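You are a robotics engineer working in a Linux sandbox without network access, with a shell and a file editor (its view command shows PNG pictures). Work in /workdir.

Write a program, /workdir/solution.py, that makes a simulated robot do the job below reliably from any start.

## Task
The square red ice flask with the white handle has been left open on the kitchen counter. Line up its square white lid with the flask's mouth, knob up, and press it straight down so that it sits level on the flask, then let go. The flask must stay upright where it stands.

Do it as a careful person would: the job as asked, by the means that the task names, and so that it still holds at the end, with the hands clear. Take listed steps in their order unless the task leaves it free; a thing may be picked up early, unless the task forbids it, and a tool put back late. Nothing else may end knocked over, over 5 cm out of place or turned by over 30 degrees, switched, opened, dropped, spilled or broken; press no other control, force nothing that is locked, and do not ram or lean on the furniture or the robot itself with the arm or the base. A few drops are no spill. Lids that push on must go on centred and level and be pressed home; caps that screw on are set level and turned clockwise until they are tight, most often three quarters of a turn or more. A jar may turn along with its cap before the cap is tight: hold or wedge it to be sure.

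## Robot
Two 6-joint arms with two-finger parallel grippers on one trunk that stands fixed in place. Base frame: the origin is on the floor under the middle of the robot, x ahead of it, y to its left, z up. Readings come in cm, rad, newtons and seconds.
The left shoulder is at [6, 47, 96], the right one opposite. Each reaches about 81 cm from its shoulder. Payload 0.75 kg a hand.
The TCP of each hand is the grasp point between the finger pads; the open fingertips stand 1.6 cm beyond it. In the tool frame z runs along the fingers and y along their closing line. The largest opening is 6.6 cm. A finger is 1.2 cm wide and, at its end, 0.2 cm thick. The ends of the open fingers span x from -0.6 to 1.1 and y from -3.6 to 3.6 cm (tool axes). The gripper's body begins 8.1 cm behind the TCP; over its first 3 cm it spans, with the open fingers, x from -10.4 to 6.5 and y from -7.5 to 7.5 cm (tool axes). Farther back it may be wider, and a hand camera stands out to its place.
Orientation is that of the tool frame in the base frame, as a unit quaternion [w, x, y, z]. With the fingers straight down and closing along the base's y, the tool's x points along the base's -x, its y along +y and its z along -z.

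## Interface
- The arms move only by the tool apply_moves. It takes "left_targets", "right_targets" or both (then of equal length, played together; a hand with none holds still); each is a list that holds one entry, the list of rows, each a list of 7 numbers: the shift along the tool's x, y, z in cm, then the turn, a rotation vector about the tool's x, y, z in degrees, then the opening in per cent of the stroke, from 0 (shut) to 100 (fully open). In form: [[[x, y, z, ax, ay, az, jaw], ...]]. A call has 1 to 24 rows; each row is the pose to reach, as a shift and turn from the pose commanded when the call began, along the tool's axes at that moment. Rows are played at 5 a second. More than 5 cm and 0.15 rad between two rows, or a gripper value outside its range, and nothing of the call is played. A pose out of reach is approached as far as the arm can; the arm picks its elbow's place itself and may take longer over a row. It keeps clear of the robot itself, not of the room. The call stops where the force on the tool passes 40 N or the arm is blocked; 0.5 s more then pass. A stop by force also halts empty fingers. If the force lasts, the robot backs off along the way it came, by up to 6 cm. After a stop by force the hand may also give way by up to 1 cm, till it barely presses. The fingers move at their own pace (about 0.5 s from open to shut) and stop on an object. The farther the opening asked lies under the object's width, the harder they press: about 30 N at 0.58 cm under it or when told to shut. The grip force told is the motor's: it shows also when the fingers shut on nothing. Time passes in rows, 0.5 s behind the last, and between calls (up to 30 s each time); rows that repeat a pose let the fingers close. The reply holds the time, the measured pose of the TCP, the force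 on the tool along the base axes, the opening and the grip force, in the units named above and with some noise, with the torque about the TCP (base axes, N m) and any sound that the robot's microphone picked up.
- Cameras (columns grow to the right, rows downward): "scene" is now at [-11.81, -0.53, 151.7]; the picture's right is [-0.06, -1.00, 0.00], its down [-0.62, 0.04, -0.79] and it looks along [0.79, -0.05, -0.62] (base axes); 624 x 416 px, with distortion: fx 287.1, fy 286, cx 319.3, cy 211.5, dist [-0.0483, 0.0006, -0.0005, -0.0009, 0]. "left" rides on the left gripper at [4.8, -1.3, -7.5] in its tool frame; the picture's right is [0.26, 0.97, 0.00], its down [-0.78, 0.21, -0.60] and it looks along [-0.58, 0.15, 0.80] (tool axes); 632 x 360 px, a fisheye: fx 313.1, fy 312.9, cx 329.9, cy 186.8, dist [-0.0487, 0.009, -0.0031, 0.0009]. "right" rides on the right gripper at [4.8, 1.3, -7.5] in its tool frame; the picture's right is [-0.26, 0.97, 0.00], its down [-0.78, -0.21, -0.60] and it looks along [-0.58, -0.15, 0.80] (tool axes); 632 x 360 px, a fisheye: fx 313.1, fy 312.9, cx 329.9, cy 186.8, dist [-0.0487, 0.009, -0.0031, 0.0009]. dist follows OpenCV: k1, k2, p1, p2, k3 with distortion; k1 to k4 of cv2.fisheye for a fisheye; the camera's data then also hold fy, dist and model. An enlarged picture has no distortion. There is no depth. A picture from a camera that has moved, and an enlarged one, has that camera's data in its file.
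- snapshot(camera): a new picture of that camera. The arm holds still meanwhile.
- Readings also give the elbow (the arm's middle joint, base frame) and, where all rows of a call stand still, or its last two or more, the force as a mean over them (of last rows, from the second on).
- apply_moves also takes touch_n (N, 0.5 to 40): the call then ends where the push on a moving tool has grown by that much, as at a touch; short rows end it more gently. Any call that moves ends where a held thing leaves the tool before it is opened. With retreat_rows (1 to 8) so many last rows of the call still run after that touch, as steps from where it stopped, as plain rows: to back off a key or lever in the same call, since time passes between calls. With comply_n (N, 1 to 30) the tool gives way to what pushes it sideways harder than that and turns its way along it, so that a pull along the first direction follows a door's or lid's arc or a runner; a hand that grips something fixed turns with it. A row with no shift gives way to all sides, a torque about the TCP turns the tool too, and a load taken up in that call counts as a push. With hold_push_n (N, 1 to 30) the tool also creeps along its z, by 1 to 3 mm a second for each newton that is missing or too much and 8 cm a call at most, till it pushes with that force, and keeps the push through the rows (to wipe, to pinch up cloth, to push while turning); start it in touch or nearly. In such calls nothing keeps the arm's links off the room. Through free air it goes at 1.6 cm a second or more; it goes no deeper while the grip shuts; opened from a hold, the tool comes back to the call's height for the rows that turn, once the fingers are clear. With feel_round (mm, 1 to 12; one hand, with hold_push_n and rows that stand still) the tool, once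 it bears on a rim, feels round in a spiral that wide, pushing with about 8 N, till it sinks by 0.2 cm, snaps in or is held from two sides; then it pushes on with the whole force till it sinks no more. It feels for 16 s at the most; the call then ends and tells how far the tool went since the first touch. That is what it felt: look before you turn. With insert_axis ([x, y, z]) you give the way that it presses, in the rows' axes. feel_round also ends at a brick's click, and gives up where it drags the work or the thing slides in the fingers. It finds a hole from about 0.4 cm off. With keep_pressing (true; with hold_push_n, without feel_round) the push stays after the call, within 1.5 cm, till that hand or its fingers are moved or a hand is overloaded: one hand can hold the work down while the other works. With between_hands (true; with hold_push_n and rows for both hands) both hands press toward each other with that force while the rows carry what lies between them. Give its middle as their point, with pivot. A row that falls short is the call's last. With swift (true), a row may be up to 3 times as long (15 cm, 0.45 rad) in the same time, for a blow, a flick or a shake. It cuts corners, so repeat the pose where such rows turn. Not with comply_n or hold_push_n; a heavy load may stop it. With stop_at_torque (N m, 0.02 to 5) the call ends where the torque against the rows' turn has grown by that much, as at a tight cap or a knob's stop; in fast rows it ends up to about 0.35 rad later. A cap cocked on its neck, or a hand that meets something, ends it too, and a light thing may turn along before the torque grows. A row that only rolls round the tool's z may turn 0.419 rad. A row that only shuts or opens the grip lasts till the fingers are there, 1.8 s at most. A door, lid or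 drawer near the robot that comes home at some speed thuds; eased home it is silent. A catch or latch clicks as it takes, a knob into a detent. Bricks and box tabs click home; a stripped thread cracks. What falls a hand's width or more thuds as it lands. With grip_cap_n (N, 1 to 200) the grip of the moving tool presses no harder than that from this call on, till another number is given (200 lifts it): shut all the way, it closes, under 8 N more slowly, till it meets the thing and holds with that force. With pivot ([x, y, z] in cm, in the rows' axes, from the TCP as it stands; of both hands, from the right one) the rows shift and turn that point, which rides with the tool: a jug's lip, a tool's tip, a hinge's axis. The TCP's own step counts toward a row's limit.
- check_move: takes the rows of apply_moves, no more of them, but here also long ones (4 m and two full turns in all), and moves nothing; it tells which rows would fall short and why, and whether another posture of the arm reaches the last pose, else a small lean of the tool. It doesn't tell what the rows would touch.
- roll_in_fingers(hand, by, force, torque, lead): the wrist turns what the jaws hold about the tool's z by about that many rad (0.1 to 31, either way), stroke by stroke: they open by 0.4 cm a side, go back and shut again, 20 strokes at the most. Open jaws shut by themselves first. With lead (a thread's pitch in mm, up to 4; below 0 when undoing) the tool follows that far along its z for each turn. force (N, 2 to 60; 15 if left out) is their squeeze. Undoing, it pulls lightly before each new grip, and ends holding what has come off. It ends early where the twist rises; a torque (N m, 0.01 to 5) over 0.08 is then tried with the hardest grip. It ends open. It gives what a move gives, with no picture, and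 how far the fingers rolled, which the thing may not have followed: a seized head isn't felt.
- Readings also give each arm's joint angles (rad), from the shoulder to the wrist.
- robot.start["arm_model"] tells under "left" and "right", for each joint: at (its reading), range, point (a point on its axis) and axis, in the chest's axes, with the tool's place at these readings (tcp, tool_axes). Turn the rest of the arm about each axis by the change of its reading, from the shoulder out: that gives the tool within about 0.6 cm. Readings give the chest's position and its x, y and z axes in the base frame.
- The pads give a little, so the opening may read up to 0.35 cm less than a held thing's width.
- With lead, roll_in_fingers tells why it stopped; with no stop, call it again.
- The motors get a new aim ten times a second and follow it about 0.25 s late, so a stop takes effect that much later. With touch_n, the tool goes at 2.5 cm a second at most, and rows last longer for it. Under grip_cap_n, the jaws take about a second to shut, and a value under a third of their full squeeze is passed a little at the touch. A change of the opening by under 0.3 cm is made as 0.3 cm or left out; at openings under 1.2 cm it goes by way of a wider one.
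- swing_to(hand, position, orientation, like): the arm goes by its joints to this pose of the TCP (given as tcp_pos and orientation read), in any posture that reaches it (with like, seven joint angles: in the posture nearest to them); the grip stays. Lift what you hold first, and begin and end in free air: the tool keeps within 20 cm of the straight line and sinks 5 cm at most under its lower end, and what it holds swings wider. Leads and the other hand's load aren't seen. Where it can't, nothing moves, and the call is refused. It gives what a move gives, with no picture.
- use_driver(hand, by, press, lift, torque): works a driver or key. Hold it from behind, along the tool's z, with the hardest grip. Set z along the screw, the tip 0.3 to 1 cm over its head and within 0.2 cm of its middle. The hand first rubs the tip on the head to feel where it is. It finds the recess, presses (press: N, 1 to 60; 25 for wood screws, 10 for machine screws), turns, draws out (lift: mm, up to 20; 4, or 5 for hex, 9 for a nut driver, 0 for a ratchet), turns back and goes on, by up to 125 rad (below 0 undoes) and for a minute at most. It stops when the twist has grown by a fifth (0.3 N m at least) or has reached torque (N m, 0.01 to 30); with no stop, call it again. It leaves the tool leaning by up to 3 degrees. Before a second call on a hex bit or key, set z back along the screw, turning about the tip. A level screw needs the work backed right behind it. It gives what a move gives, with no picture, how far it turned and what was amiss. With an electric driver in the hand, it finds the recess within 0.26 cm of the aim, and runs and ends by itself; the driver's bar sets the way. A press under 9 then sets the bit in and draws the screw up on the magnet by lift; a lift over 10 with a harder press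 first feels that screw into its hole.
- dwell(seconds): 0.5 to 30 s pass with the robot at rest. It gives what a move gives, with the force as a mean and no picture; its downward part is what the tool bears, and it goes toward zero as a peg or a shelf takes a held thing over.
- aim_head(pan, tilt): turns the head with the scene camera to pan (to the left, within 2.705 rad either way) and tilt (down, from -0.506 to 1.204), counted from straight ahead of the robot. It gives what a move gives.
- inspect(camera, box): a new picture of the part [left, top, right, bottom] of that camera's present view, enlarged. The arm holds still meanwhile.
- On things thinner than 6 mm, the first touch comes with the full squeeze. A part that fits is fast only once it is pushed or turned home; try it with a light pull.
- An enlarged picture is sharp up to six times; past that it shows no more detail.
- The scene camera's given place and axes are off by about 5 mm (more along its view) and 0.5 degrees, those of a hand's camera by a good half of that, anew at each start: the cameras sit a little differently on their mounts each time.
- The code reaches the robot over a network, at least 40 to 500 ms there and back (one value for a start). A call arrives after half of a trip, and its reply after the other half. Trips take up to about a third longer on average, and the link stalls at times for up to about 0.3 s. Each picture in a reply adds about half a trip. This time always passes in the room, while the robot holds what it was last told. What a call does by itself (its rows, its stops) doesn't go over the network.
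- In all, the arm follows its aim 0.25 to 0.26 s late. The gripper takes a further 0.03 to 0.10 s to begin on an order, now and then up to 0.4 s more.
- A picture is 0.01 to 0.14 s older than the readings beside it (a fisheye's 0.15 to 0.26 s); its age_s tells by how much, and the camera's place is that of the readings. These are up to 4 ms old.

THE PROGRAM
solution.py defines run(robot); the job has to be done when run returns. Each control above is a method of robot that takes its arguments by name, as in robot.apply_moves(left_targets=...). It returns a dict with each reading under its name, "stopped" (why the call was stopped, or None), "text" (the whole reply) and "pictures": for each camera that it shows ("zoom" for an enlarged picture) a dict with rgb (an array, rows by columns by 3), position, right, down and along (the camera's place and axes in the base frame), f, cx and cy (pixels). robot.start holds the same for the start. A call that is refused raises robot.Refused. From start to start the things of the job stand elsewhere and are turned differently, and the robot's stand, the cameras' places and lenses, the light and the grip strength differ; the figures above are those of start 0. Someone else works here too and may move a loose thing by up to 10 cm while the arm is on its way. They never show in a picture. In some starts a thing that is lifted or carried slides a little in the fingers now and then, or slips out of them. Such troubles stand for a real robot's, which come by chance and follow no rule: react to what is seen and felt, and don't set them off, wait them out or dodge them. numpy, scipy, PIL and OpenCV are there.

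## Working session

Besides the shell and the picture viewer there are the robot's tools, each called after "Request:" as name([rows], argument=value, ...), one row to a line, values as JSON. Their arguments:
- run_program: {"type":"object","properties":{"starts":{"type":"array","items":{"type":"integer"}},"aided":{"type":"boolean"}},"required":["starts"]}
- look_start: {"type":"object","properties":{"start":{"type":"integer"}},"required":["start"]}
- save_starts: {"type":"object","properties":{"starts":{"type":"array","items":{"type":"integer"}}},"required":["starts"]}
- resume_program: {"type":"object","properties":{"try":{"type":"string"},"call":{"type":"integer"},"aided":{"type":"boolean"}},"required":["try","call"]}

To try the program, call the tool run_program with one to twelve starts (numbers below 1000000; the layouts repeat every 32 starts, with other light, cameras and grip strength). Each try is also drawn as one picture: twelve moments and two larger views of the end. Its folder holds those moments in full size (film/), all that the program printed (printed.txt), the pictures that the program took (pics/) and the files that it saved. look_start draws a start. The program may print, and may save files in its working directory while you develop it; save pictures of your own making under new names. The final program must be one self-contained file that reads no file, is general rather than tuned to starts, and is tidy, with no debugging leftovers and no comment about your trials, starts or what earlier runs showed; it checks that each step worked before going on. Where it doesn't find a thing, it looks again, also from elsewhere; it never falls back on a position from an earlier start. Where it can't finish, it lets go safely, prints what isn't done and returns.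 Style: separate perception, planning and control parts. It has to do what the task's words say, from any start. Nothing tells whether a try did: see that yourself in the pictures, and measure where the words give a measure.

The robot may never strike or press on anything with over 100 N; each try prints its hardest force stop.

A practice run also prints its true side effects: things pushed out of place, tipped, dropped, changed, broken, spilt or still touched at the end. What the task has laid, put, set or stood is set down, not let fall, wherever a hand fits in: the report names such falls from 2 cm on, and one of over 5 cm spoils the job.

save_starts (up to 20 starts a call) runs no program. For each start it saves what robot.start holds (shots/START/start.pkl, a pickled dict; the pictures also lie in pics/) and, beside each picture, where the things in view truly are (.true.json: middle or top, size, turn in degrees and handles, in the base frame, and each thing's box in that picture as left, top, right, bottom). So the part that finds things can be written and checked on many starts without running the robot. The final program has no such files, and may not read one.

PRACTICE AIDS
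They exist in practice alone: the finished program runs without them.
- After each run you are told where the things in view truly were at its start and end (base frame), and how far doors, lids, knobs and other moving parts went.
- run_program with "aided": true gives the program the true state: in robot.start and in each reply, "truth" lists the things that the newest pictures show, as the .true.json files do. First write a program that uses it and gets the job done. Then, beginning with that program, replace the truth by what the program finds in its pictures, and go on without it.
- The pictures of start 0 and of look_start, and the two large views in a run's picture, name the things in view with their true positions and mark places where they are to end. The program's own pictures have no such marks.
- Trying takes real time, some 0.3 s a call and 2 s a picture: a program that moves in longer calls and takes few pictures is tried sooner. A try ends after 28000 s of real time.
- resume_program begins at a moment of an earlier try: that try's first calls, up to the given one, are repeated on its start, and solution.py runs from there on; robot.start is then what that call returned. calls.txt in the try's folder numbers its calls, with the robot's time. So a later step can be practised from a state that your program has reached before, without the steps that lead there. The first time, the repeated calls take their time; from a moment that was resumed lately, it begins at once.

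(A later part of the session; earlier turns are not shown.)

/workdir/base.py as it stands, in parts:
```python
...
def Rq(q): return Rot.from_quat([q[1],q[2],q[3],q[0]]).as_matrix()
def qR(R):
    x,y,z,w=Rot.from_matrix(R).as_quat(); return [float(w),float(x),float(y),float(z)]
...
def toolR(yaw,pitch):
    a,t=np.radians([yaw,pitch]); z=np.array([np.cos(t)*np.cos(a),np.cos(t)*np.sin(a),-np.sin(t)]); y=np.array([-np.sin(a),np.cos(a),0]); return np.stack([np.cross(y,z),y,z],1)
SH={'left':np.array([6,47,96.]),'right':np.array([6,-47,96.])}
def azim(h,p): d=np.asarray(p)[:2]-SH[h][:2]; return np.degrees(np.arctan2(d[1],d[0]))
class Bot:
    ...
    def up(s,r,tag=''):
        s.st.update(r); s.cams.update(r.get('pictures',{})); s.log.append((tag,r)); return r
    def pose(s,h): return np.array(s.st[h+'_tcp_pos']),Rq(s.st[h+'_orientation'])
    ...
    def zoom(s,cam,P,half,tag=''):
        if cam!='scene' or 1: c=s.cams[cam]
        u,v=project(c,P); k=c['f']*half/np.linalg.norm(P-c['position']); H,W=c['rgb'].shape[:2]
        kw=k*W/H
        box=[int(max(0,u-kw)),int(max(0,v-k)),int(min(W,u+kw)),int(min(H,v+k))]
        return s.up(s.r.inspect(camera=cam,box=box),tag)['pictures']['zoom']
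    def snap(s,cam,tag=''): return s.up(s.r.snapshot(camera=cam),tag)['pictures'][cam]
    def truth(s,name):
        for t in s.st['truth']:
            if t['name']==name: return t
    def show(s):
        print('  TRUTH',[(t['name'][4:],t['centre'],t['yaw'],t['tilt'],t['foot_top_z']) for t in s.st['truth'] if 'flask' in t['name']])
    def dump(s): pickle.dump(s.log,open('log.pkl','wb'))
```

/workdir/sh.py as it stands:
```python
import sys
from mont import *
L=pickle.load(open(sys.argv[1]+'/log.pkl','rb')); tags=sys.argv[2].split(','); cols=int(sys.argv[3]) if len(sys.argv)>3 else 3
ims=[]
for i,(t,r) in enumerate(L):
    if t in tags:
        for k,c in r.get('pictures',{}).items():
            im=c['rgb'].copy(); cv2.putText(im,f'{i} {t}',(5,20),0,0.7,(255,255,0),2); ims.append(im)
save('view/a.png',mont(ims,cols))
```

```bash
cd /workdir; python3 -c "
from mont import *
np.set_printoptions(precision=3,suppress=True,linewidth=200)
L=pickle.load(open('runs/005_start6/log.pkl','rb'))
for i,(t,r) in enumerate(L):
    if 't' in r:
        h='left' if i<20 else 'right'
        extra=[l for l in r['text'].split('\n') if not l.startswith(('left_','right_','chest','head','t:'))]
        print(i,r['t'],r[h+'_tcp_pos'],r[h+'_joint angles'],r[h+'_wrist_force'],extra)
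"; python3 sh.py runs/005_start6 at,shut,lift,under
```

```text
0 3.0 [26.32, 65.15, 112.43] [-0.733, -0.253, 0.0, 1.627, 0.005, 1.791, -0.731] [10.5, 7.7, 10.5] []
1 4.6 [26.27, 65.16, 112.4] [-0.735, -0.253, 0.0, 1.628, 0.005, 1.791, -0.733] [7.4, 5.9, 6.4] []
2 7.6 [26.25, 65.13, 112.4] [-0.735, -0.255, 0.0, 1.63, 0.005, 1.789, -0.733] [6.4, 5.0, 4.8] []
6 14.3 [62.23, 26.46, 109.04] [0.356, 0.227, 0.0, 1.55, 3.063, -0.246, -3.058] [-15.1, 6.9, -4.8] []
7 16.7 [67.91, 24.23, 109.74] [0.361, 0.435, 0.0, 1.218, 3.054, -0.363, -3.049] [-20.6, 10.1, -6.3] ["left joints allow a turn about the tool's z of: [0.0, 0.0]"]
8 17.9 [67.94, 24.21, 109.76] [0.361, 0.435, 0.0, 1.215, 3.053, -0.365, -3.049] [-19.2, 8.1, -5.7] ['left hand out of reach, approached as far as the arm can: row 1 (row 1: joint 4, 6 at its end (1 is at the shoulder); short by 0.9 cm and 0.017 rad)', "left joints allow a turn about the tool's z of: [0.0, -6.109]"]
9 19.9 [71.19, 22.93, 109.91] [0.363, 0.581, 0.0, 0.969, 3.067, -0.463, -3.061] [-25.3, 10.0, -8.5] ['left hand out of reach, approached as far as the arm can: row 5 (row 5: joint 4, 6 at its end (1 is at the shoulder); short by 1.0 cm and 0.017 rad)', "left joints allow a turn about the tool's z of: [0.0, -6.109]"]
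10 21.4 [72.83, 22.28, 109.99] [0.365, 0.668, 0.0, 0.817, 3.067, -0.522, -3.061] [-29.4, 10.5, -9.1] ['left hand out of reach, approached as far as the arm can: row 3 (row 3: joint 4, 6 at its end (1 is at the shoulder); short by 1.0 cm and 0.017 rad)', "left joints allow a turn about the tool's z of: [0.0, -6.109]"]
11 22.8 [73.69, 21.96, 109.95] [0.365, 0.719, 0.0, 0.731, 3.067, -0.553, -3.061] [-30.3, 13.5, -9.9] ['left hand out of reach, approached as far as the arm can: row 2 (row 2: joint 4, 6 at its end (1 is at the shoulder); short by 1.0 cm and 0.017 rad)', "left joints allow a turn about the tool's z of: [0.0, -6.109]"]
12 24.2 [74.67, 21.59, 109.89] [0.367, 0.796, 0.0, 0.592, 3.07, -0.618, -3.065] [-32.8, 14.2, -10.5] ['left hand out of reach, approached as far as the arm can: row 2 (row 2: joint 4, 6 at its end (1 is at the shoulder); short by 1.0 cm and 0.017 rad)', "left joints allow a turn about the tool's z of: [0.0, -6.109]"]
13 25.5 [75.27, 21.32, 109.9] [0.367, 0.859, 0.0, 0.469, 3.074, -0.675, -3.07] [-18.4, 7.1, -4.4] ['left hand out of reach, approached as far as the arm can: row 2 (row 2: joint 4, 6 at its end (1 is at the shoulder); short by 0.8 cm and 0.017 rad)', "left joints allow a turn about the tool's z of: [0.0, -6.109]"]
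14 26.8 [75.52, 21.18, 109.84] [0.368, 0.892, 0.0, 0.412, 3.068, -0.698, -3.065] [-30.2, 12.0, -8.7] ['left hand out of reach, approached as far as the arm can: row 1 (row 1: joint 4, 6 at its end (1 is at the shoulder); short by 0.5 cm and 0.017 rad)', "left joints allow a turn about the tool's z of: [0.0, -6.109]"]
15 28.0 [75.61, 21.12, 108.88] [0.368, 0.894, 0.0, 0.435, 3.07, -0.688, -3.067] [21.0, -7.3, 7.0] ['left hand out of reach, approached as far as the arm can: row 1 (row 1: joint 4, 6 at its end (1 is at the shoulder); short by 0.5 cm and 0.035 rad)', "left joints allow a turn about the tool's z of: [0.0, -6.109]"]
16 30.0 [74.48, 21.61, 107.92] [0.368, 0.787, 0.0, 0.653, 3.056, -0.6, -3.056] [2.1, -1.4, 1.7] ['left hand out of reach, approached as far as the arm can: row 3 (row 3: joint 4, 6 at its end (1 is at the shoulder); short by 0.9 cm and 0.017 rad)', "left joints allow a turn about the tool's z of: [0.0, -6.109]", 'stops so far: 1, the hardest at 40 N', 'stopped in row 3 (left hand): the force on the tool passed its limit at 40 N (the readings are from after the stop); the commanded pose is now the measured one']
17 31.7 [72.57, 22.23, 107.78] [0.367, 0.667, 0.0, 0.873, 3.068, -0.503, -3.067] [31.0, -13.3, 6.9] ['left hand out of reach, approached as far as the arm can: row 4 (row 4: joint 4, 6 at its end (1 is at the shoulder); short by 0.9 cm and 0.017 rad)', "left joints allow a turn about the tool's z of: [0.0, -6.109]", 'stops so far: 1, the hardest at 40 N']
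18 35.2 [62.17, 26.48, 110.56] [0.358, 0.209, 0.0, 1.543, 3.049, -0.239, -3.044] [19.3, -7.0, 4.1] ["left joints allow a turn about the tool's z of: [0.0, -1.222]", 'stops so far: 1, the hardest at 40 N']
19 39.8 [26.48, 65.23, 112.39] [-0.731, -0.251, 0.0, 1.627, 0.005, 1.784, -0.74] [10.9, 7.7, 8.0] ['stops so far: 1, the hardest at 40 N']
20 42.6 [40.33, -17.9, 108.75] [0.667, -0.229, 0.0, 2.044, 0.26, 0.326, -0.298] [13.8, 8.1, 4.2] ['stops so far: 1, the hardest at 40 N']
21 45.2 [51.78, -3.09, 104.62] [0.768, 0.389, 0.0, 1.419, -0.031, 0.279, 0.035] [-14.3, -16.1, -4.0] ["right joints allow a turn about the tool's z of: [2.967, -3.142]", 'stops so far: 1, the hardest at 40 N']
22 47.4 [55.79, 1.12, 92.81] [0.766, 0.724, 0.0, 1.25, 0.051, 0.12, -0.054] [-18.1, -14.7, 0.8] ["right joints allow a turn about the tool's z of: [3.142, -3.142]", 'stops so far: 1, the hardest at 40 N']
24 50.2 [56.2, 0.94, 89.37] [0.763, 0.784, 0.0, 1.269, 0.054, 0.03, -0.054] [4.8, 3.3, 5.0] ["right joints allow a turn about the tool's z of: [3.665, -3.84]", 'stops so far: 1, the hardest at 40 N']
25 51.5 [56.0, 0.74, 88.63] [0.763, 0.787, 0.0, 1.281, 0.003, 0.024, -0.003] [3.3, 3.4, 5.6] ["right joints allow a turn about the tool's z of: [3.84, -4.014]", 'stops so far: 1, the hardest at 40 N']
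28 54.9 [55.99, 0.67, 88.48] [0.763, 0.789, 0.0, 1.285, -0.021, 0.021, 0.016] [2.4, 3.3, 6.2] ["right joints allow a turn about the tool's z of: [3.84, -4.014]", 'stops so far: 1, the hardest at 40 N']
31 58.2 [55.72, 0.05, 89.45] [0.759, 0.756, 0.0, 1.271, -0.026, 0.133, 0.023] [-1.6, -2.8, -10.5] ["right joints allow a turn about the tool's z of: [3.142, -3.142]", 'stops so far: 1, the hardest at 40 N']
33 61.1 [55.72, 0.55, 106.71] [0.763, 0.583, 0.0, 1.025, 0.0, 0.485, -0.003] [-0.1, -0.6, -9.7] ["right joints allow a turn about the tool's z of: [2.967, -2.967]", 'stops so far: 1, the hardest at 40 N']
35 65.7 [55.68, 0.55, 107.13] [0.763, 0.581, 0.0, 1.019, 0.003, 0.489, -0.007] [1.8, 1.7, -7.7] ['stops so far: 1, the hardest at 40 N']
```

View /workdir/view/a.png

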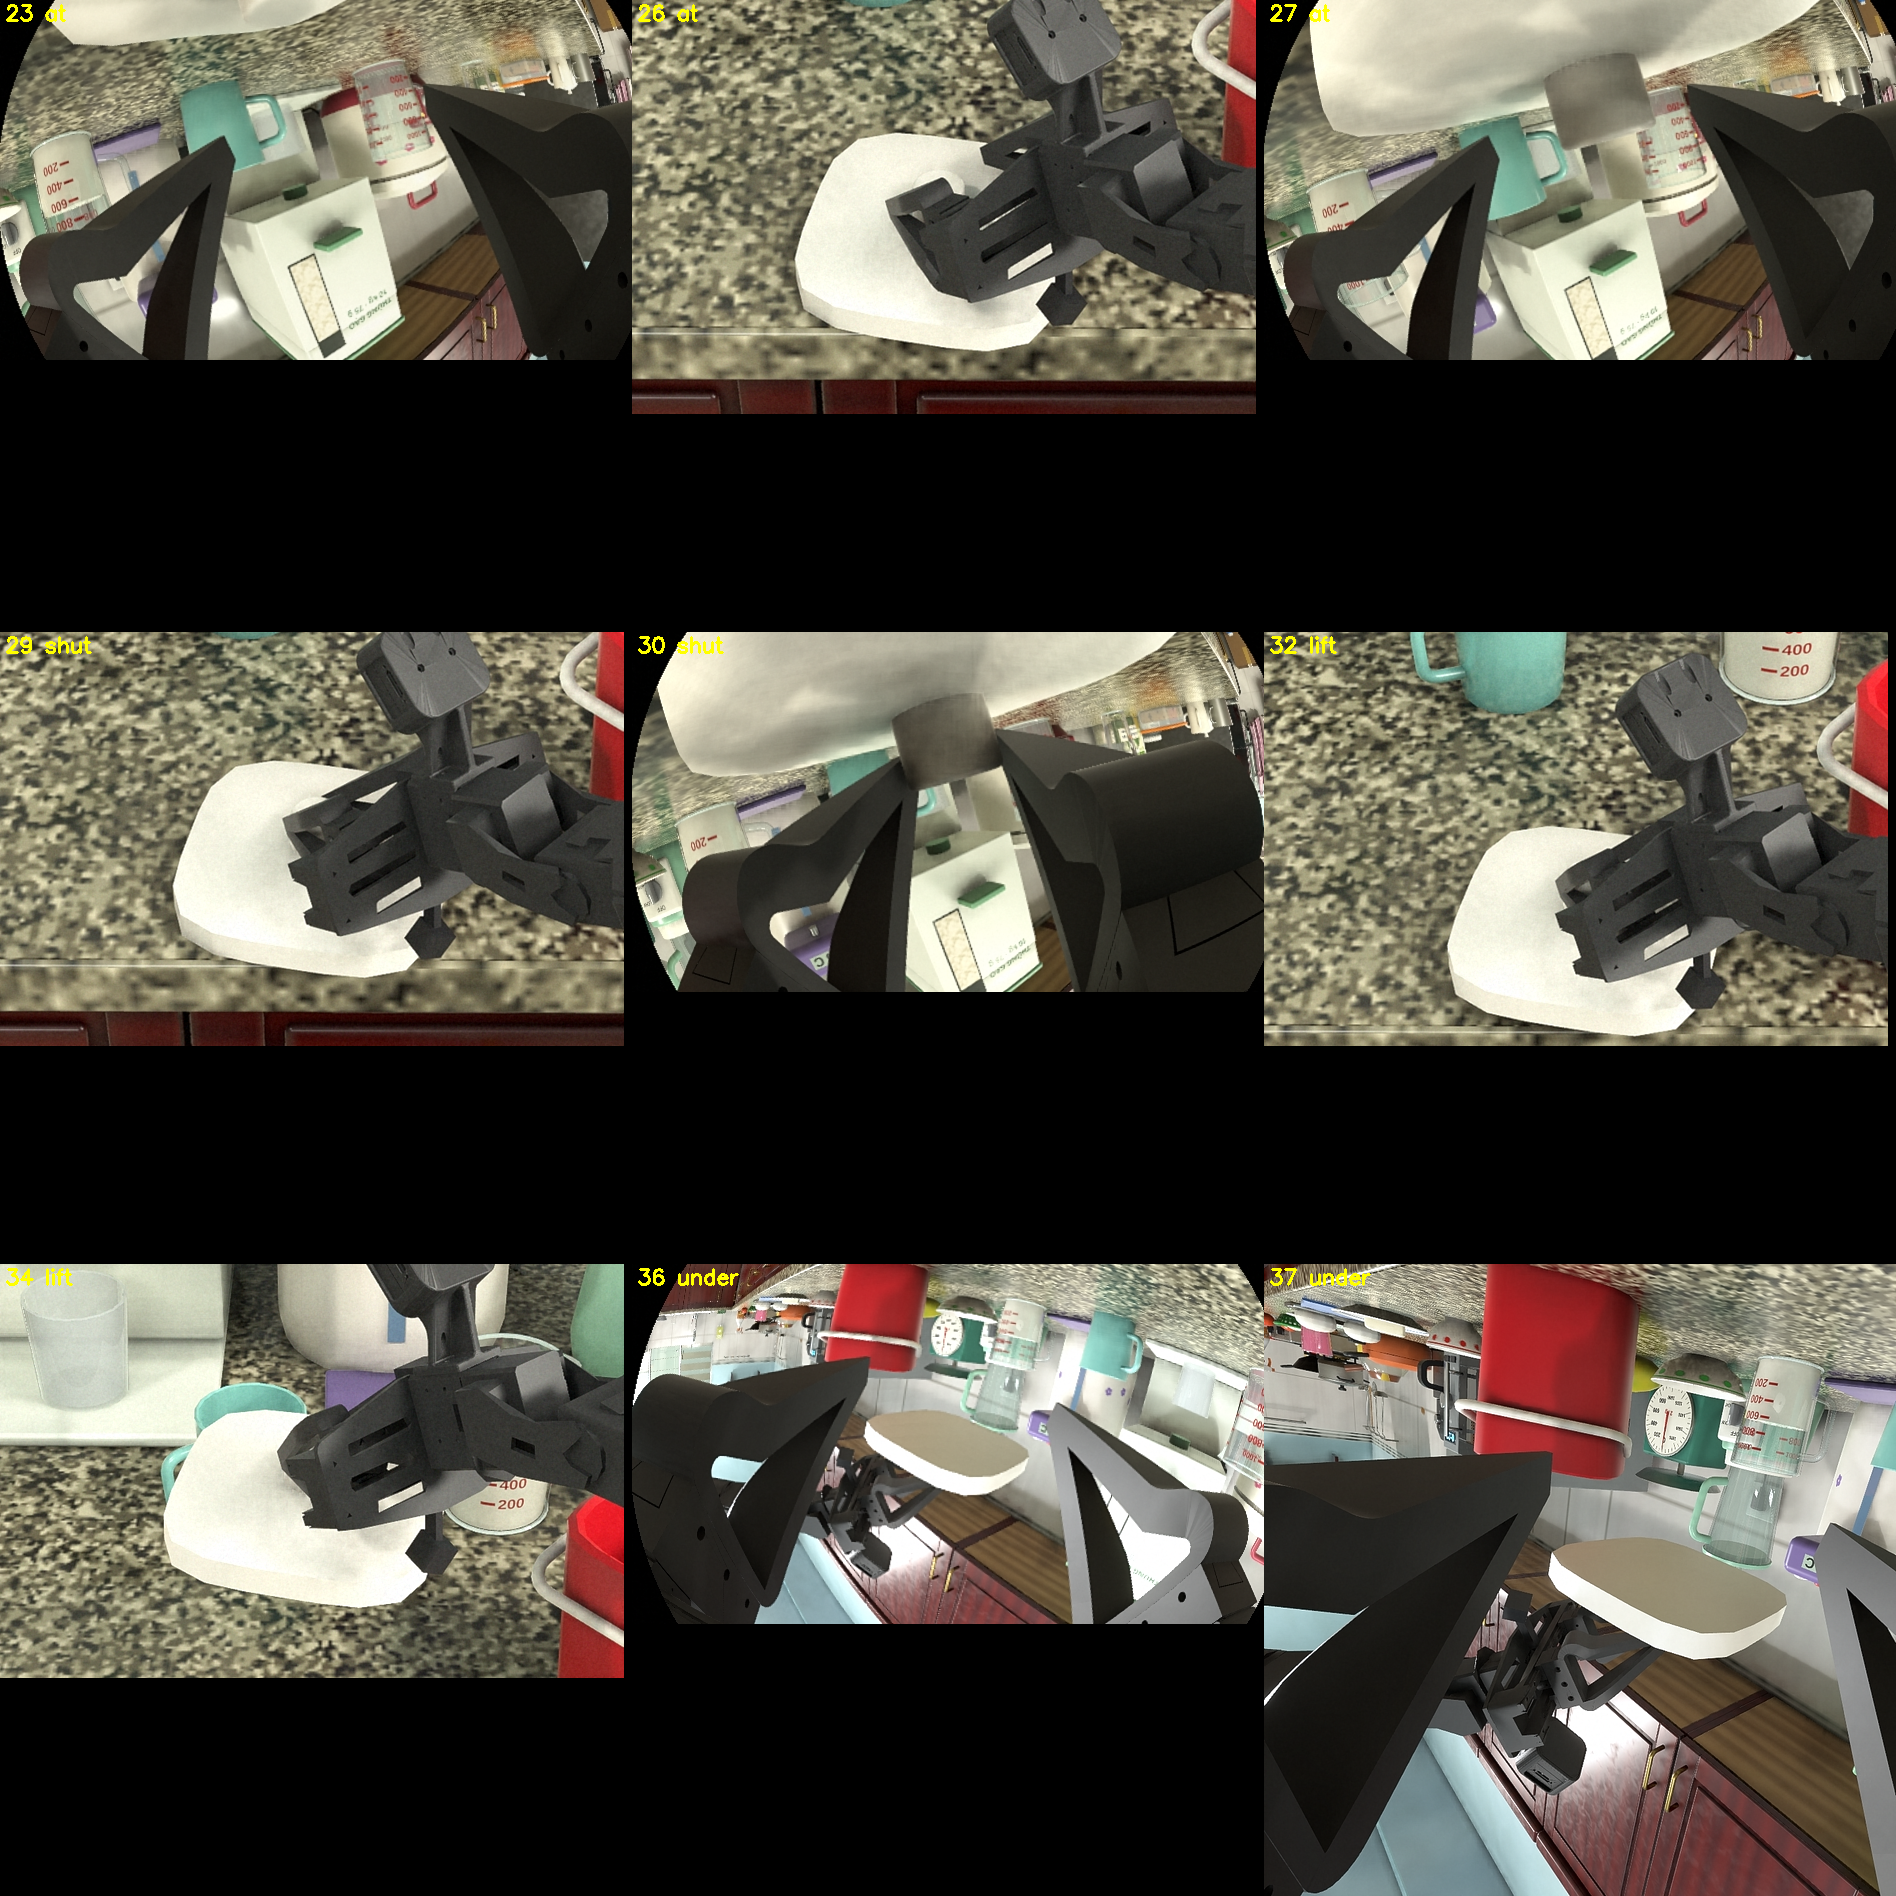

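```bash
cd /workdir
cat >> base.py <<'E'
L1,L2,L3=30.587,29.997,19.971
def Rz(a): c,s=np.cos(a),np.sin(a); return np.array([[c,-s,0],[s,c,0],[0,0,1]])
def Ry(a): c,s=np.cos(a),np.sin(a); return np.array([[c,0,s],[0,1,0],[-s,0,c]])
def Rx(a): c,s=np.cos(a),np.sin(a); return np.array([[1,0,0],[0,c,-s],[0,s,c]])
T0=np.array([[0,0,1],[0,1,0],[-1,0,0.]])
def fk(h,q):
    a,s,e,r,b,t=q; Ra=Rz(a); up=Ra@Ry(s+0.1962)@[0,0,L1]; Rf=Ra@Ry(s+e-np.pi/2); R=Rf@Rx(r)@Ry(b)@Rx(t)@T0
    return SH[h]+up+Rf[:,0]*L2+R[:,2]*L3,R
def ik(h,p,R):
    w=np.asarray(p)-L3*R[:,2]-SH[h]; a=np.arctan2(w[1],w[0]); d=min(np.linalg.norm(w),L1+L2-1e-6); el=np.arctan2(w[2],np.hypot(w[0],w[1]))
    u=el+np.arccos((L1**2+d*d-L2**2)/(2*L1*d)); f=el-np.arccos((L2**2+d*d-L1**2)/(2*L2*d))
    s=np.pi/2-u-0.1962; e=np.pi/2-f-s; M=(Rz(a)@Ry(-f)).T@R@T0.T
    b=np.arccos(np.clip(M[0,0],-1,1)); r=np.arctan2(M[1,0],-M[2,0]); t=np.arctan2(M[0,1],M[0,2])
    return np.array([a,s,e,r,b,t])
SG={'right':np.ones(6),'left':np.array([-1,1,1,-1,1,-1])}
def toread(h,q): v=list(map(float,q*SG[h])); return v[:2]+[0.]+v[2:]
def fromread(h,v): return np.delete(v,2)*SG[h]
class Bot2(Bot):
    def __init__(s,robot): super().__init__(robot); s.cmd={h:s.pose(h) for h in SH}
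    def swing(s,h,p,R):
        r=s.up(s.r.swing_to(hand=h,position=[float(x) for x in p],orientation=qR(R),like=toread(h,ik(h,p,R)))); s.cmd[h]=(np.array(p,float),R); s.rep(h,r); return r
    def rep(s,h,r,tag=''):
        p,R=s.pose(h); pc,Rc=s.cmd[h]; r['cmd']=(h,pc,Rc)
        ex=[l for l in r['text'].split('\n') if not l.startswith(('left','right','chest','head','t:','stops so')) or 'reach' in l]
        print(tag,r['t'],'p',p,'e',p-pc,'dq',np.round(1000*(ik(h,p,R)-ik(h,pc,Rc))).astype(int),'F',r[h+'_wrist_force'],*ex)
    def to(s,h,p,R=None,jaw=None,step=3.,hold=0,n=None,tag='',**kw):
        pc,Rc=s.cmd[h]; R=Rc if R is None else R; d=Rc.T@(np.asarray(p,float)-pc); w=Rot.from_matrix(Rc.T@R).as_rotvec()
        if jaw is not None: s.jaw[h]=jaw
        n=n or int(max(1,np.ceil(np.linalg.norm(d)/step),np.ceil(np.linalg.norm(w)/0.1)))
        rows=[[*map(float,d*k/n),*map(float,np.degrees(w)*k/n),s.jaw[h]] for k in list(range(1,n+1))+[n]*hold]
        r=s.up(s.r.apply_moves(**{h+'_targets':[rows]},**kw)); s.cmd[h]=(np.array(p,float),R)
        if r['stopped'] and 'measured one' in r['stopped']: s.cmd[h]=s.pose(h)
        s.rep(h,r,tag); return r
    def by(s,h,d,w=(0,0,0),**kw): pc,Rc=s.cmd[h]; return s.to(h,pc+d,Rot.from_rotvec(w).as_matrix()@Rc,**kw)
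    def toq(s,h,q,**kw): return s.to(h,*fk(h,q),**kw)
E
python3 -c "
from base import *
L=pickle.load(open('runs/005_start6/log.pkl','rb'))+pickle.load(open('runs/004_start6/log.pkl','rb'))
for i,(t,r) in enumerate(L):
    if 't' in r and i%3==0:
      for h in ('left','right'):
        q=fromread(h,r[h+'_joint angles']); p,R=fk(h,q); Rm=Rq(r[h+'_orientation'])
        print(i,h,p-r[h+'_tcp_pos'],np.degrees(Rot.from_matrix(R@Rm.T).as_rotvec()),1000*(ik(h,r[h+'_tcp_pos'],Rm)-q))
" | sort -u -k2,2 -k3,6 | head -14
cat > e3.py <<'E'
def run(robot):
    b=Bot2(robot)
    try: main(b)
    finally: b.dump()
def main(b):
    h='right'; R=toolR(30,35); p=SH[h]+66*np.array([np.cos(.52),np.sin(.52),0])+[0,0,12]
    b.swing(h,p,R); q0=ik(h,p,R); print(q0)
    for j,st in ((0,.008),(1,.012),(2,.012),(3,.02),(4,.015),(5,.03)):
        q=q0.copy(); print('joint',j)
        for s in [1]*3+[-1]*6+[1]*3:
            q[j]+=s*st; b.toq(h,q,tag='%+.3f'%(q[j]-q0[j]))
    b.by(h,[0,0,5],step=1); 
    for k in range(4): b.rep(h,b.up(b.r.dwell(seconds=2)))
    b.by(h,[0,0,-5],step=1); 
    for k in range(4): b.rep(h,b.up(b.r.dwell(seconds=2)))
E
cat base.py e3.py > solution.py
```

```text
24 left [ 0.   -0.01  0.01] [ 0.05 -0.01  0.03] [ 0.68  0.49  0.04 -0.5   0.18  1.17]
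9 left [ 0.01  0.02 -0.  ] [0.06 0.07 0.04] [   -0.02    -0.7      1.98  3140.09   923.2  -3140.59]
6 left [ 0.04  0.02 -0.  ] [-0.01 -0.09  0.  ] [   -0.77    -0.65    -0.21  3142.87   494.48 -3143.42]
57 left [-0.    0.    0.05] [ 0.12 -0.04 -0.15] [ 0.79  0.88  1.02 -1.21 -0.03 -2.09]
15 left [-0.    0.01 -0.14] [ 0.08  0.11 -0.06] [   -0.42     1.73    -6.89  3142.85  1378.99 -3143.63]
18 left [-0.01 -0.02  0.02] [ 0.02 -0.02 -0.03] [    0.5      0.07     0.4   3140.9    477.63 -3141.33]
33 left [-0.01 -0.03 -0.02] [-0.03  0.07  0.03] [ 0.79  0.15 -0.79 -0.5  -0.65  1.28]
39 left [-0.02  0.02  0.05] [ 0.08 -0.09 -0.04] [-0.91  1.04  0.66 -0.07  0.47 -1.55]
21 left [-0.03  0.02  0.01] [0.05 0.1  0.03] [-0.03 -0.26  0.5  -1.87 -1.02  0.19]
45 left [-0.03  0.03  0.  ] [0.05 0.07 0.08] [-0.58 -0.05  0.2  -1.37 -0.46  0.51]
0 left [-0.03 -0.01  0.01] [0.04 0.01 0.05] [ 0.08  1.21 -0.87 -0.63  0.04  0.91]
12 left [-0.04 -0.09 -0.1 ] [ 0.02  0.18 -0.17] [    0.61    -0.86     0.11  3146.15  1233.8  -3145.67]
51 left [0.   0.02 0.02] [ 0.16 -0.06 -0.04] [ 0.38  1.05 -0.29 -1.35  1.94 -0.52]
54 left [0.01 0.02 0.01] [ 0.04  0.05 -0.04] [ 0.52 -0.94  1.19 -1.2  -0.38 -0.34]
```

Request:
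run_program(starts=[7])

```text
start 7: the program ran to its end; ended at 103 s after 83 calls; force stops 0; side effects: none; picture: runs/006_start7/film.png
truly, at the start (base frame, cm): ice flask lid middle [63.3, 24.5, 87.2], turned 78.0 degrees; ice flask middle [60.3, -19.6, 92.5], turned -53.0 degrees
truly, at the end (base frame, cm): ice flask lid middle [63.3, 24.5, 87.2], turned 78.0 degrees; ice flask middle [60.3, -19.6, 92.5], turned -53.0 degrees; milk jug middle [82.5, -6.3, 91.0], turned 90.0 degrees; fruit bowl middle [83.5, -23.0, 87.1], turned 0.0 degrees; tea mug middle [80.2, 11.4, 89.5], turned 120.0 degrees; spoon drawer middle [70.7, -9.8, 70.9], slid to 0.0 (shut 0.0, open 36.0); blender dial middle [95.2, -25.0, 90.8], turned to 0.0 degrees (shut 0.0, open 120.0); mango middle [83.0, -40.0, 87.9], turned 30.0 degrees; blender jug middle [103.1, -26.1, 106.0], turned -150.0 degrees; blender paddle middle [105.0, -25.0, 98.9], turned to 0.0 degrees (shut 0.0, open 360.0); blender lid middle [105.0, -25.0, 116.7], turned 0.0 degrees; blender middle [105.0, -25.0, 92.0], turned -90.0 degrees
truly, parts that move: reboil button slides from 0 (shut) to 3 (open) mm: -0 at the start, -0 to -0 on the way, -0 at the end; dispense button slides from 0 (shut) to 3 (open) mm: -0 at the start, -0 to -0 on the way, -0 at the end; unlock button slides from 0 (shut) to 3 (open) mm: -0 at the start, -0 to -0 on the way, -0 at the end; spoon drawer slides from 0 (shut) to 360 (open) mm: 0 at the start, 0 to 0 on the way, 0 at the end; blender dial turns from 0 (shut) to 120 (open) degrees: 0 at the start, 0 to 0 on the way, 0 at the end; blender paddle turns from 0 (shut) to 360 (open) degrees: 0 at the start, 0 to 0 on the way, 0 at the end
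14.04 107.03] e [ 0.17  0.   -1.47] dq [-1 17  8 -4 -4  1] F [1.7, 1.0, 0.5]
-0.015 62.9 p [ 63.58 -14.12 106.73] e [ 0.16  0.   -1.52] dq [ 0 17  9 -4 -4  2] F [-6.6, -1.9, -1.1]
+0.000 63.9 p [ 63.43 -14.19 106.49] e [ 0.15  0.02 -1.51] dq [-1 17 10 -2 -6  0] F [-6.6, -3.5, -2.6]
joint 5
+0.030 64.9 p [ 63.42 -14.18 106.48] e [ 0.14  0.03 -1.52] dq [ -1  16  13   3 -10  -8] F [1.3, -0.6, 1.7]
+0.060 65.9 p [ 63.4  -14.17 106.46] e [ 0.12  0.04 -1.54] dq [ 0 17 10 -1 -4 -7] F [-6.7, -3.2, -2.3]
+0.090 66.9 p [ 63.41 -14.22 106.44] e [ 0.13 -0.01 -1.56] dq [ -1  17  11   1  -4 -11] F [1.3, 0.3, 1.6]
+0.060 68.0 p [ 63.4  -14.21 106.42] e [ 0.12 -0.   -1.58] dq [-1 18  9  1 -1  6] F [-2.3, -1.9, -0.6]
+0.030 69.0 p [ 63.4  -14.23 106.4 ] e [ 0.12 -0.02 -1.6 ] dq [-1 17 11  0 -3  6] F [-2.1, -1.4, 0.9]
+0.000 70.2 p [ 63.4  -14.24 106.39] e [ 0.12 -0.03 -1.61] dq [-1 17 11  0 -3  4] F [-7.1, -3.7, -1.9]
-0.030 71.2 p [ 63.4  -14.24 106.4 ] e [ 0.12 -0.03 -1.6 ] dq [-1 17 11 -5 -3  9] F [-5.2, -4.1, -3.4]
-0.060 72.3 p [ 63.41 -14.25 106.41] e [ 0.13 -0.04 -1.59] dq [ 0 18 10 -7 -1 12] F [-5.8, -3.2, -2.8]
-0.090 73.3 p [ 63.4  -14.23 106.4 ] e [ 0.12 -0.02 -1.6 ] dq [-1 17 11 -1 -3  4] F [-7.2, -5.4, -3.8]
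-0.060 74.3 p [ 63.39 -14.22 106.4 ] e [ 0.11 -0.01 -1.6 ] dq [-1 18  9 -2  0  3] F [-5.2, -2.3, -2.0]
-0.030 75.3 p [ 63.39 -14.22 106.4 ] e [ 0.11 -0.01 -1.6 ] dq [ 0 18 10 -5 -1  0] F [1.4, 1.6, 1.5]
+0.000 76.3 p [ 63.39 -14.22 106.39] e [ 0.11 -0.01 -1.61] dq [-1 18 10  2 -1 -9] F [-4.9, -2.5, -2.0]
 78.2 p [ 63.34 -14.22 111.97] e [ 0.06 -0.01 -1.03] dq [ 0  6 15 -2 -4 -3] F [-21.6, -13.0, -10.0]
 81.0 p [ 63.36 -14.19 112.02] e [ 0.08  0.02 -0.98] dq [ 0  8 10 -2 -1 -3] F [-18.7, -11.0, -7.5]
 83.8 p [ 63.38 -14.17 112.02] e [ 0.1   0.04 -0.98] dq [ 0  9  8 -2  0 -2] F [-15.6, -9.0, -6.8]
 86.6 p [ 63.37 -14.17 112.03] e [ 0.09  0.04 -0.97] dq [ 0  9  8 -2  0 -2] F [-12.3, -7.5, -4.8]
 89.4 p [ 63.37 -14.15 112.  ] e [ 0.09  0.06 -1.  ] dq [ 1 11  4 -2  4 -1] F [-10.7, -7.0, -3.7]
 91.2 p [ 63.5  -14.12 105.06] e [ 0.22  0.09 -2.94] dq [ 0 38  6 -3  8 -2] F [18.7, 12.2, 4.3]
 94.0 p [ 63.48 -14.13 105.05] e [ 0.2   0.08 -2.95] dq [-1 36 12  0  1 -5] F [16.4, 9.4, 2.9]
 96.8 p [ 63.46 -14.15 105.08] e [ 0.18  0.06 -2.92] dq [-1 35 13  1  1 -5] F [13.4, 8.4, 2.6]
 99.6 p [ 63.45 -14.15 105.12] e [ 0.17  0.06 -2.88] dq [ 1 34 14 -6  0  2] F [12.1, 6.4, 1.8]
 102.4 p [ 63.45 -14.16 105.17] e [ 0.17  0.05 -2.83] dq [ 0 33 13 -6  1  2] F [10.8, 6.3, 0.6]
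```

```bash
cd /workdir; head -64 runs/006_start7/printed.txt | cut -c1-150
```

```text
 2.4 p [ 63.12 -14.08 107.49] e [-0.16  0.13 -0.51] dq [ 2  4  3  7  8 -1] F [1.7, 1.4, 6.7]
[ 0.52  0.5   1.07  0.01  0.61 -0.01]
joint 0
+0.008 3.4 p [ 63.08 -13.97 107.37] e [ 0.07 -0.22 -0.63] dq [-4  4  6  1  2 -3] F [2.3, 1.4, 6.5]
+0.016 4.4 p [ 62.79 -13.43 107.26] e [ 0.05 -0.14 -0.74] dq [-1  7  3 -4  6  4] F [-5.3, -4.0, 0.8]
+0.024 5.5 p [ 62.57 -12.99 107.23] e [ 0.1  -0.15 -0.77] dq [-2  8  3 -3  4  4] F [-0.3, -1.7, 5.0]
+0.016 6.5 p [ 62.61 -13.14 107.16] e [-0.13  0.15 -0.84] dq [ 2  7  7  6  3 -5] F [-13.5, -7.4, -3.2]
+0.008 7.5 p [ 62.86 -13.58 107.16] e [-0.15  0.17 -0.84] dq [ 3  7  8  1  3 -2] F [-11.1, -4.4, -1.0]
+0.000 8.5 p [ 63.17 -14.05 107.13] e [-0.11  0.16 -0.87] dq [ 2  9  5  4  5 -8] F [-6.7, -2.5, 0.8]
-0.008 9.5 p [ 63.38 -14.46 107.14] e [-0.16  0.21 -0.86] dq [ 4  8  4 -1  8 -4] F [-8.0, -4.0, 0.0]
-0.016 10.5 p [ 63.72 -14.97 107.12] e [-0.07  0.16 -0.88] dq [  2   9   6   4   1 -10] F [-3.9, -0.5, 3.5]
-0.024 11.6 p [ 63.95 -15.43 107.02] e [-0.1   0.16 -0.98] dq [ 3 11  3 -1  8  0] F [-9.7, -4.6, -0.3]
-0.016 12.6 p [ 63.9  -15.32 107.01] e [ 0.11 -0.19 -0.99] dq [ -2  10   5 -10   5   8] F [-9.2, -5.7, -2.1]
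-0.008 13.6 p [ 63.67 -14.8  107.06] e [ 0.13 -0.13 -0.94] dq [-1 12  2 -9  5 11] F [-8.3, -5.9, -1.0]
+0.000 14.6 p [ 63.47 -14.41 107.03] e [ 0.19 -0.2  -0.97] dq [-5 12  4  4  2 -5] F [-3.3, -2.0, 3.4]
joint 1
+0.012 15.7 p [ 63.52 -14.29 106.57] e [ 0.12 -0.15 -0.64] dq [-2  7  4 -5 -1  3] F [-10.0, -7.6, -1.7]
+0.024 16.7 p [ 63.57 -14.23 105.98] e [ 0.06 -0.16 -0.43] dq [-2  4  3 -4  3  1] F [0.7, 0.9, 6.5]
+0.036 17.7 p [ 63.68 -14.17 105.  ] e [ 0.07 -0.16 -0.62] dq [-1  6  4 -7  2  6] F [-2.0, -3.5, 3.4]
+0.024 18.7 p [ 63.65 -14.16 104.92] e [ 0.14 -0.09 -1.49] dq [-1 18  6 -7  2  6] F [-0.9, -0.7, 1.3]
+0.012 19.8 p [ 63.6  -14.15 105.08] e [ 0.2  -0.01 -2.13] dq [-1 29  1 -5 10  3] F [-4.8, -2.8, -2.4]
+0.000 20.8 p [ 63.59 -14.1  105.13] e [ 0.31  0.11 -2.87] dq [ 0 41  0 -3  9 -2] F [16.0, 8.5, 4.1]
-0.012 21.8 p [ 63.59 -14.06 105.14] e [ 0.44  0.22 -3.65] dq [-1 52  4  5  3 -6] F [24.0, 14.0, 4.1]
-0.024 22.8 p [ 63.49 -14.15 105.97] e [ 0.48  0.21 -3.61] dq [-1 52  3  2  5 -6] F [19.8, 11.9, 1.5]
-0.036 23.8 p [ 63.35 -14.2  106.81] e [ 0.49  0.24 -3.56] dq [-1 50  3  4  5 -6] F [23.0, 14.3, 4.1]
-0.024 24.8 p [ 63.35 -14.24 106.65] e [ 0.34  0.12 -2.93] dq [-2 37 12  4 -4 -7] F [18.3, 11.3, 4.9]
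-0.012 25.8 p [ 63.27 -14.24 106.56] e [ 0.12  0.04 -2.23] dq [-2 24 15  6 -2 -5] F [-1.2, -0.9, -2.8]
+0.000 26.9 p [ 63.31 -14.24 106.37] e [ 0.03 -0.03 -1.63] dq [-2 13 19  7 -8 -6] F [9.9, 7.3, 4.8]
joint 2
+0.012 27.9 p [ 63.19 -14.32 105.96] e [ 0.04 -0.04 -1.48] dq [-2 13 16  4 -7 -5] F [8.5, 5.6, 5.5]
+0.024 28.9 p [ 63.14 -14.34 105.8 ] e [ 0.11  0.01 -1.09] dq [-2 14  4  5 -1 -7] F [5.2, 3.4, 4.1]
+0.036 30.0 p [ 63.02 -14.45 105.24] e [ 0.13 -0.02 -1.1 ] dq [-1 14  5 -2 -3 -3] F [5.8, 2.4, 3.8]
+0.024 31.0 p [ 62.97 -14.45 105.26] e [-0.06 -0.1  -1.63] dq [-2 13 16  4  2 -7] F [-8.8, -6.5, -2.3]
+0.012 32.0 p [ 63.11 -14.35 105.81] e [-0.04 -0.07 -1.63] dq [-1 14 14  1  4 -4] F [-14.4, -8.4, -5.2]
+0.000 33.0 p [ 63.22 -14.27 106.37] e [-0.06 -0.06 -1.63] dq [ -2  13  17  11   2 -10] F [-15.3, -7.3, -5.5]
-0.012 34.1 p [ 63.41 -14.23 107.08] e [ 0.02 -0.09 -1.48] dq [ -3  13  13   7   3 -10] F [-7.6, -3.4, -2.2]
-0.024 35.1 p [ 63.48 -14.12 107.4 ] e [-0.02 -0.04 -1.72] dq [-1 12 20  6 -2 -5] F [-5.2, -2.9, -0.5]
-0.036 36.2 p [ 63.65 -14.09 108.13] e [ 0.04 -0.07 -1.55] dq [-1 13 13 -1  3 -3] F [-16.8, -10.7, -7.6]
-0.024 37.2 p [ 63.59 -14.13 107.51] e [ 0.09 -0.05 -1.61] dq [-1 14 18  0 -7 -5] F [5.2, 2.4, 3.0]
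-0.012 38.2 p [ 63.53 -14.14 107.4 ] e [ 0.14 -0.   -1.16] dq [-1 14  6  0 -2 -4] F [5.5, 2.2, 2.6]
+0.000 39.2 p [ 63.36 -14.24 106.6 ] e [ 0.08 -0.03 -1.4 ] dq [-1 15  9  1  0 -4] F [-7.9, -5.8, -3.5]
joint 3
+0.020 40.2 p [ 63.18 -14.11 106.5 ] e [ 0.02 -0.1  -1.5 ] dq [-1 14 12 -4  4 -4] F [-7.0, -3.9, -3.1]
+0.040 41.2 p [ 63.12 -13.85 106.57] e [ 0.07 -0.04 -1.44] dq [-1 15 10 -1  1 -6] F [-3.8, -1.2, 0.9]
+0.060 42.2 p [ 62.96 -13.62 106.57] e [ 0.02 -0.01 -1.46] dq [ 0 15  8 -2  5  0] F [-0.1, 0.9, 1.6]
+0.040 43.3 p [ 63.06 -13.8  106.58] e [ 0.01  0.01 -1.43] dq [-1 15  9  5  4 -1] F [-1.8, -1.3, 1.3]
+0.020 44.3 p [ 63.17 -13.95 106.59] e [ 0.01  0.06 -1.41] dq [-1 15  9 10  2 -5] F [2.5, 1.0, 2.9]
-0.000 45.3 p [ 63.28 -14.13 106.62] e [ 0.    0.08 -1.38] dq [ 0 15  7  8  4  0] F [1.8, 1.4, 4.0]
-0.020 46.3 p [ 63.38 -14.4  106.58] e [-0.01  0.   -1.42] dq [-1 14 10  7  4 -3] F [-16.6, -9.2, -5.7]
-0.040 47.3 p [ 63.57 -14.57 106.65] e [ 0.07  0.03 -1.36] dq [-1 16  4  6  5 -4] F [2.9, 1.1, 4.3]
-0.060 48.3 p [ 63.63 -14.75 106.68] e [ 0.01  0.05 -1.34] dq [ 0 14  7  6  4  2] F [-9.4, -5.7, -2.2]
-0.040 49.4 p [ 63.62 -14.65 106.68] e [ 0.12 -0.05 -1.33] dq [-1 15  7 -3  1 -2] F [-3.8, -2.7, 0.2]
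-0.020 50.4 p [ 63.5  -14.41 106.65] e [ 0.11 -0.01 -1.35] dq [ 0 17  4 -3  4  0] F [6.8, 4.9, 5.0]
-0.000 51.5 p [ 63.39 -14.28 106.59] e [ 0.11 -0.07 -1.41] dq [ 0 16  7 -8  3 -1] F [-9.4, -5.2, -2.7]
joint 4
+0.015 52.5 p [ 63.27 -14.26 106.44] e [ 0.15  0.03 -1.32] dq [ 0 16  8 -1 -6 -1] F [1.3, -0.4, 1.8]
+0.030 53.5 p [ 63.14 -14.34 106.11] e [ 0.17  0.04 -1.4 ] dq [  0  17  10  -2 -10  -1] F [5.4, 2.4, 1.7]
+0.045 54.5 p [ 62.97 -14.44 105.88] e [ 0.16  0.03 -1.4 ] dq [-1 16 10  1 -9 -3] F [-0.8, -0.5, 0.9]
+0.030 55.5 p [ 62.88 -14.47 105.76] e [-0.09 -0.09 -1.75] dq [ 0 15 14 -2  8 -1] F [-10.3, -5.0, -2.9]
+0.015 56.5 p [ 63.11 -14.37 106.08] e [-0.01 -0.08 -1.68] dq [-1 16 12 -1  7 -2] F [-3.7, -2.6, 1.3]
+0.000 57.5 p [ 63.21 -14.27 106.32] e [-0.07 -0.06 -1.68] dq [ 0 15 10  0 12 -1] F [-15.3, -8.0, -4.5]
-0.015 58.5 p [ 63.48 -14.12 106.74] e [ 0.06  0.   -1.51] dq [-1 16 10  3  2 -2] F [7.5, 4.2, 5.9]
-0.030 59.6 p [ 63.6  -14.08 106.86] e [ 0.03 -0.04 -1.64] dq [-1 17  9  1  8 -2] F [-0.2, -0.5, 1.4]
-0.045 60.8 p [ 63.77 -14.01 107.12] e [ 0.06 -0.05 -1.63] dq [-1 17  7  0 10 -1] F [1.2, 0.1, 2.5]
```

```bash
cd /workdir
cat >> base.py <<'E'
LAGP=np.array([-2.0,8,6,-4,-6,-6])/1000; LAGN=np.array([2.0,44,14,4,7,6])/1000
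TOLQ=np.array([0.8,1.5,2.5,6,4,6])/1000
def settle(b,h,p,R,it=6,tol=0.08,step=0.4,tag='s'):
    qd=ik(h,p,R)
    for k in range(it):
        pm,Rm=b.pose(h); q=ik(h,pm,Rm); qc=ik(h,*b.cmd[h]); e=qd-q; lag=q-qc
        if np.linalg.norm(pm-p)<tol and np.linalg.norm(Rot.from_matrix(Rm@R.T).as_rotvec())<0.012: break
        lag=np.where(e>0,np.minimum(lag,LAGP),np.maximum(lag,LAGN))
        new=np.where(abs(e)>TOLQ,qd-lag,qc)
        b.toq(h,new,step=max(step,np.linalg.norm(fk(h,new)[0]-b.cmd[h][0])/24+1e-6),tag=tag)
        print('      miss',b.pose(h)[0]-p,np.degrees(Rot.from_matrix(b.pose(h)[1]@R.T).as_rotvec()))
E
cat > e4.py <<'E'
def run(robot):
    b=Bot2(robot)
    try: main(b)
    finally: b.dump()
def main(b):
    b.swing('left',[26,65,113],toolR(0,90))
    b.up(b.r.aim_head(pan=0,tilt=0.68))
    b.swing('right',[26,-65,113],toolR(0,90)); b.snap('scene')
    L=b.truth('ice flask lid'); F=b.truth('ice flask'); lid=np.array(L['centre']); fl=np.array(F['centre'])
    b.zoom('scene',lid,11,'lid'); b.zoom('scene',fl,11,'flask')
    rim=fl+Rz(np.radians(F['yaw']))@[0,-0.4,0]
    turn=(F['yaw']-L['yaw']+45)%90-45
    h='right'; k=np.array([lid[0],lid[1],88.6]); y0=azim(h,k)+5; R=toolR(y0,42)
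    r=b.swing(h,[40,-18,110],R)
    b.to(h,k+[0,0,8],R); settle(b,h,k+[0,0,3],R,it=1); settle(b,h,k,R)
    b.by(h,[0,0,0],jaw=0,hold=3); b.snap('right','shut');b.show()
    b.by(h,[0,0,21]); R=toolR(y0+turn,42); p=np.array([rim[0],rim[1],106.]); b.to(h,p+[0,0,4],R)
    settle(b,h,p,R); b.zoom('scene',fl+[0,0,7],11,'hover'); b.show()
    b.swing('left',[40,8,108],toolR(-55,35)); b.snap('left','hover');b.zoom('left',fl+[0,0,8],9,'hover')
    for i in range(2):
        d=np.r_[rim[:2],103.3]-b.truth('ice flask lid')['centre']; settle(b,h,b.pose(h)[0]+d,R); b.snap('scene'); b.show()
    b.zoom('scene',fl+[0,0,7],11,'hover');b.zoom('left',fl+[0,0,8],9,'hover')
    for i in range(10):
        b.by(h,[0,0,-0.8],step=0.2); b.zoom('left',fl+[0,0,8],9,'down'); b.show()
E
cat base.py e4.py > solution.py
```

```text
(no output)
```

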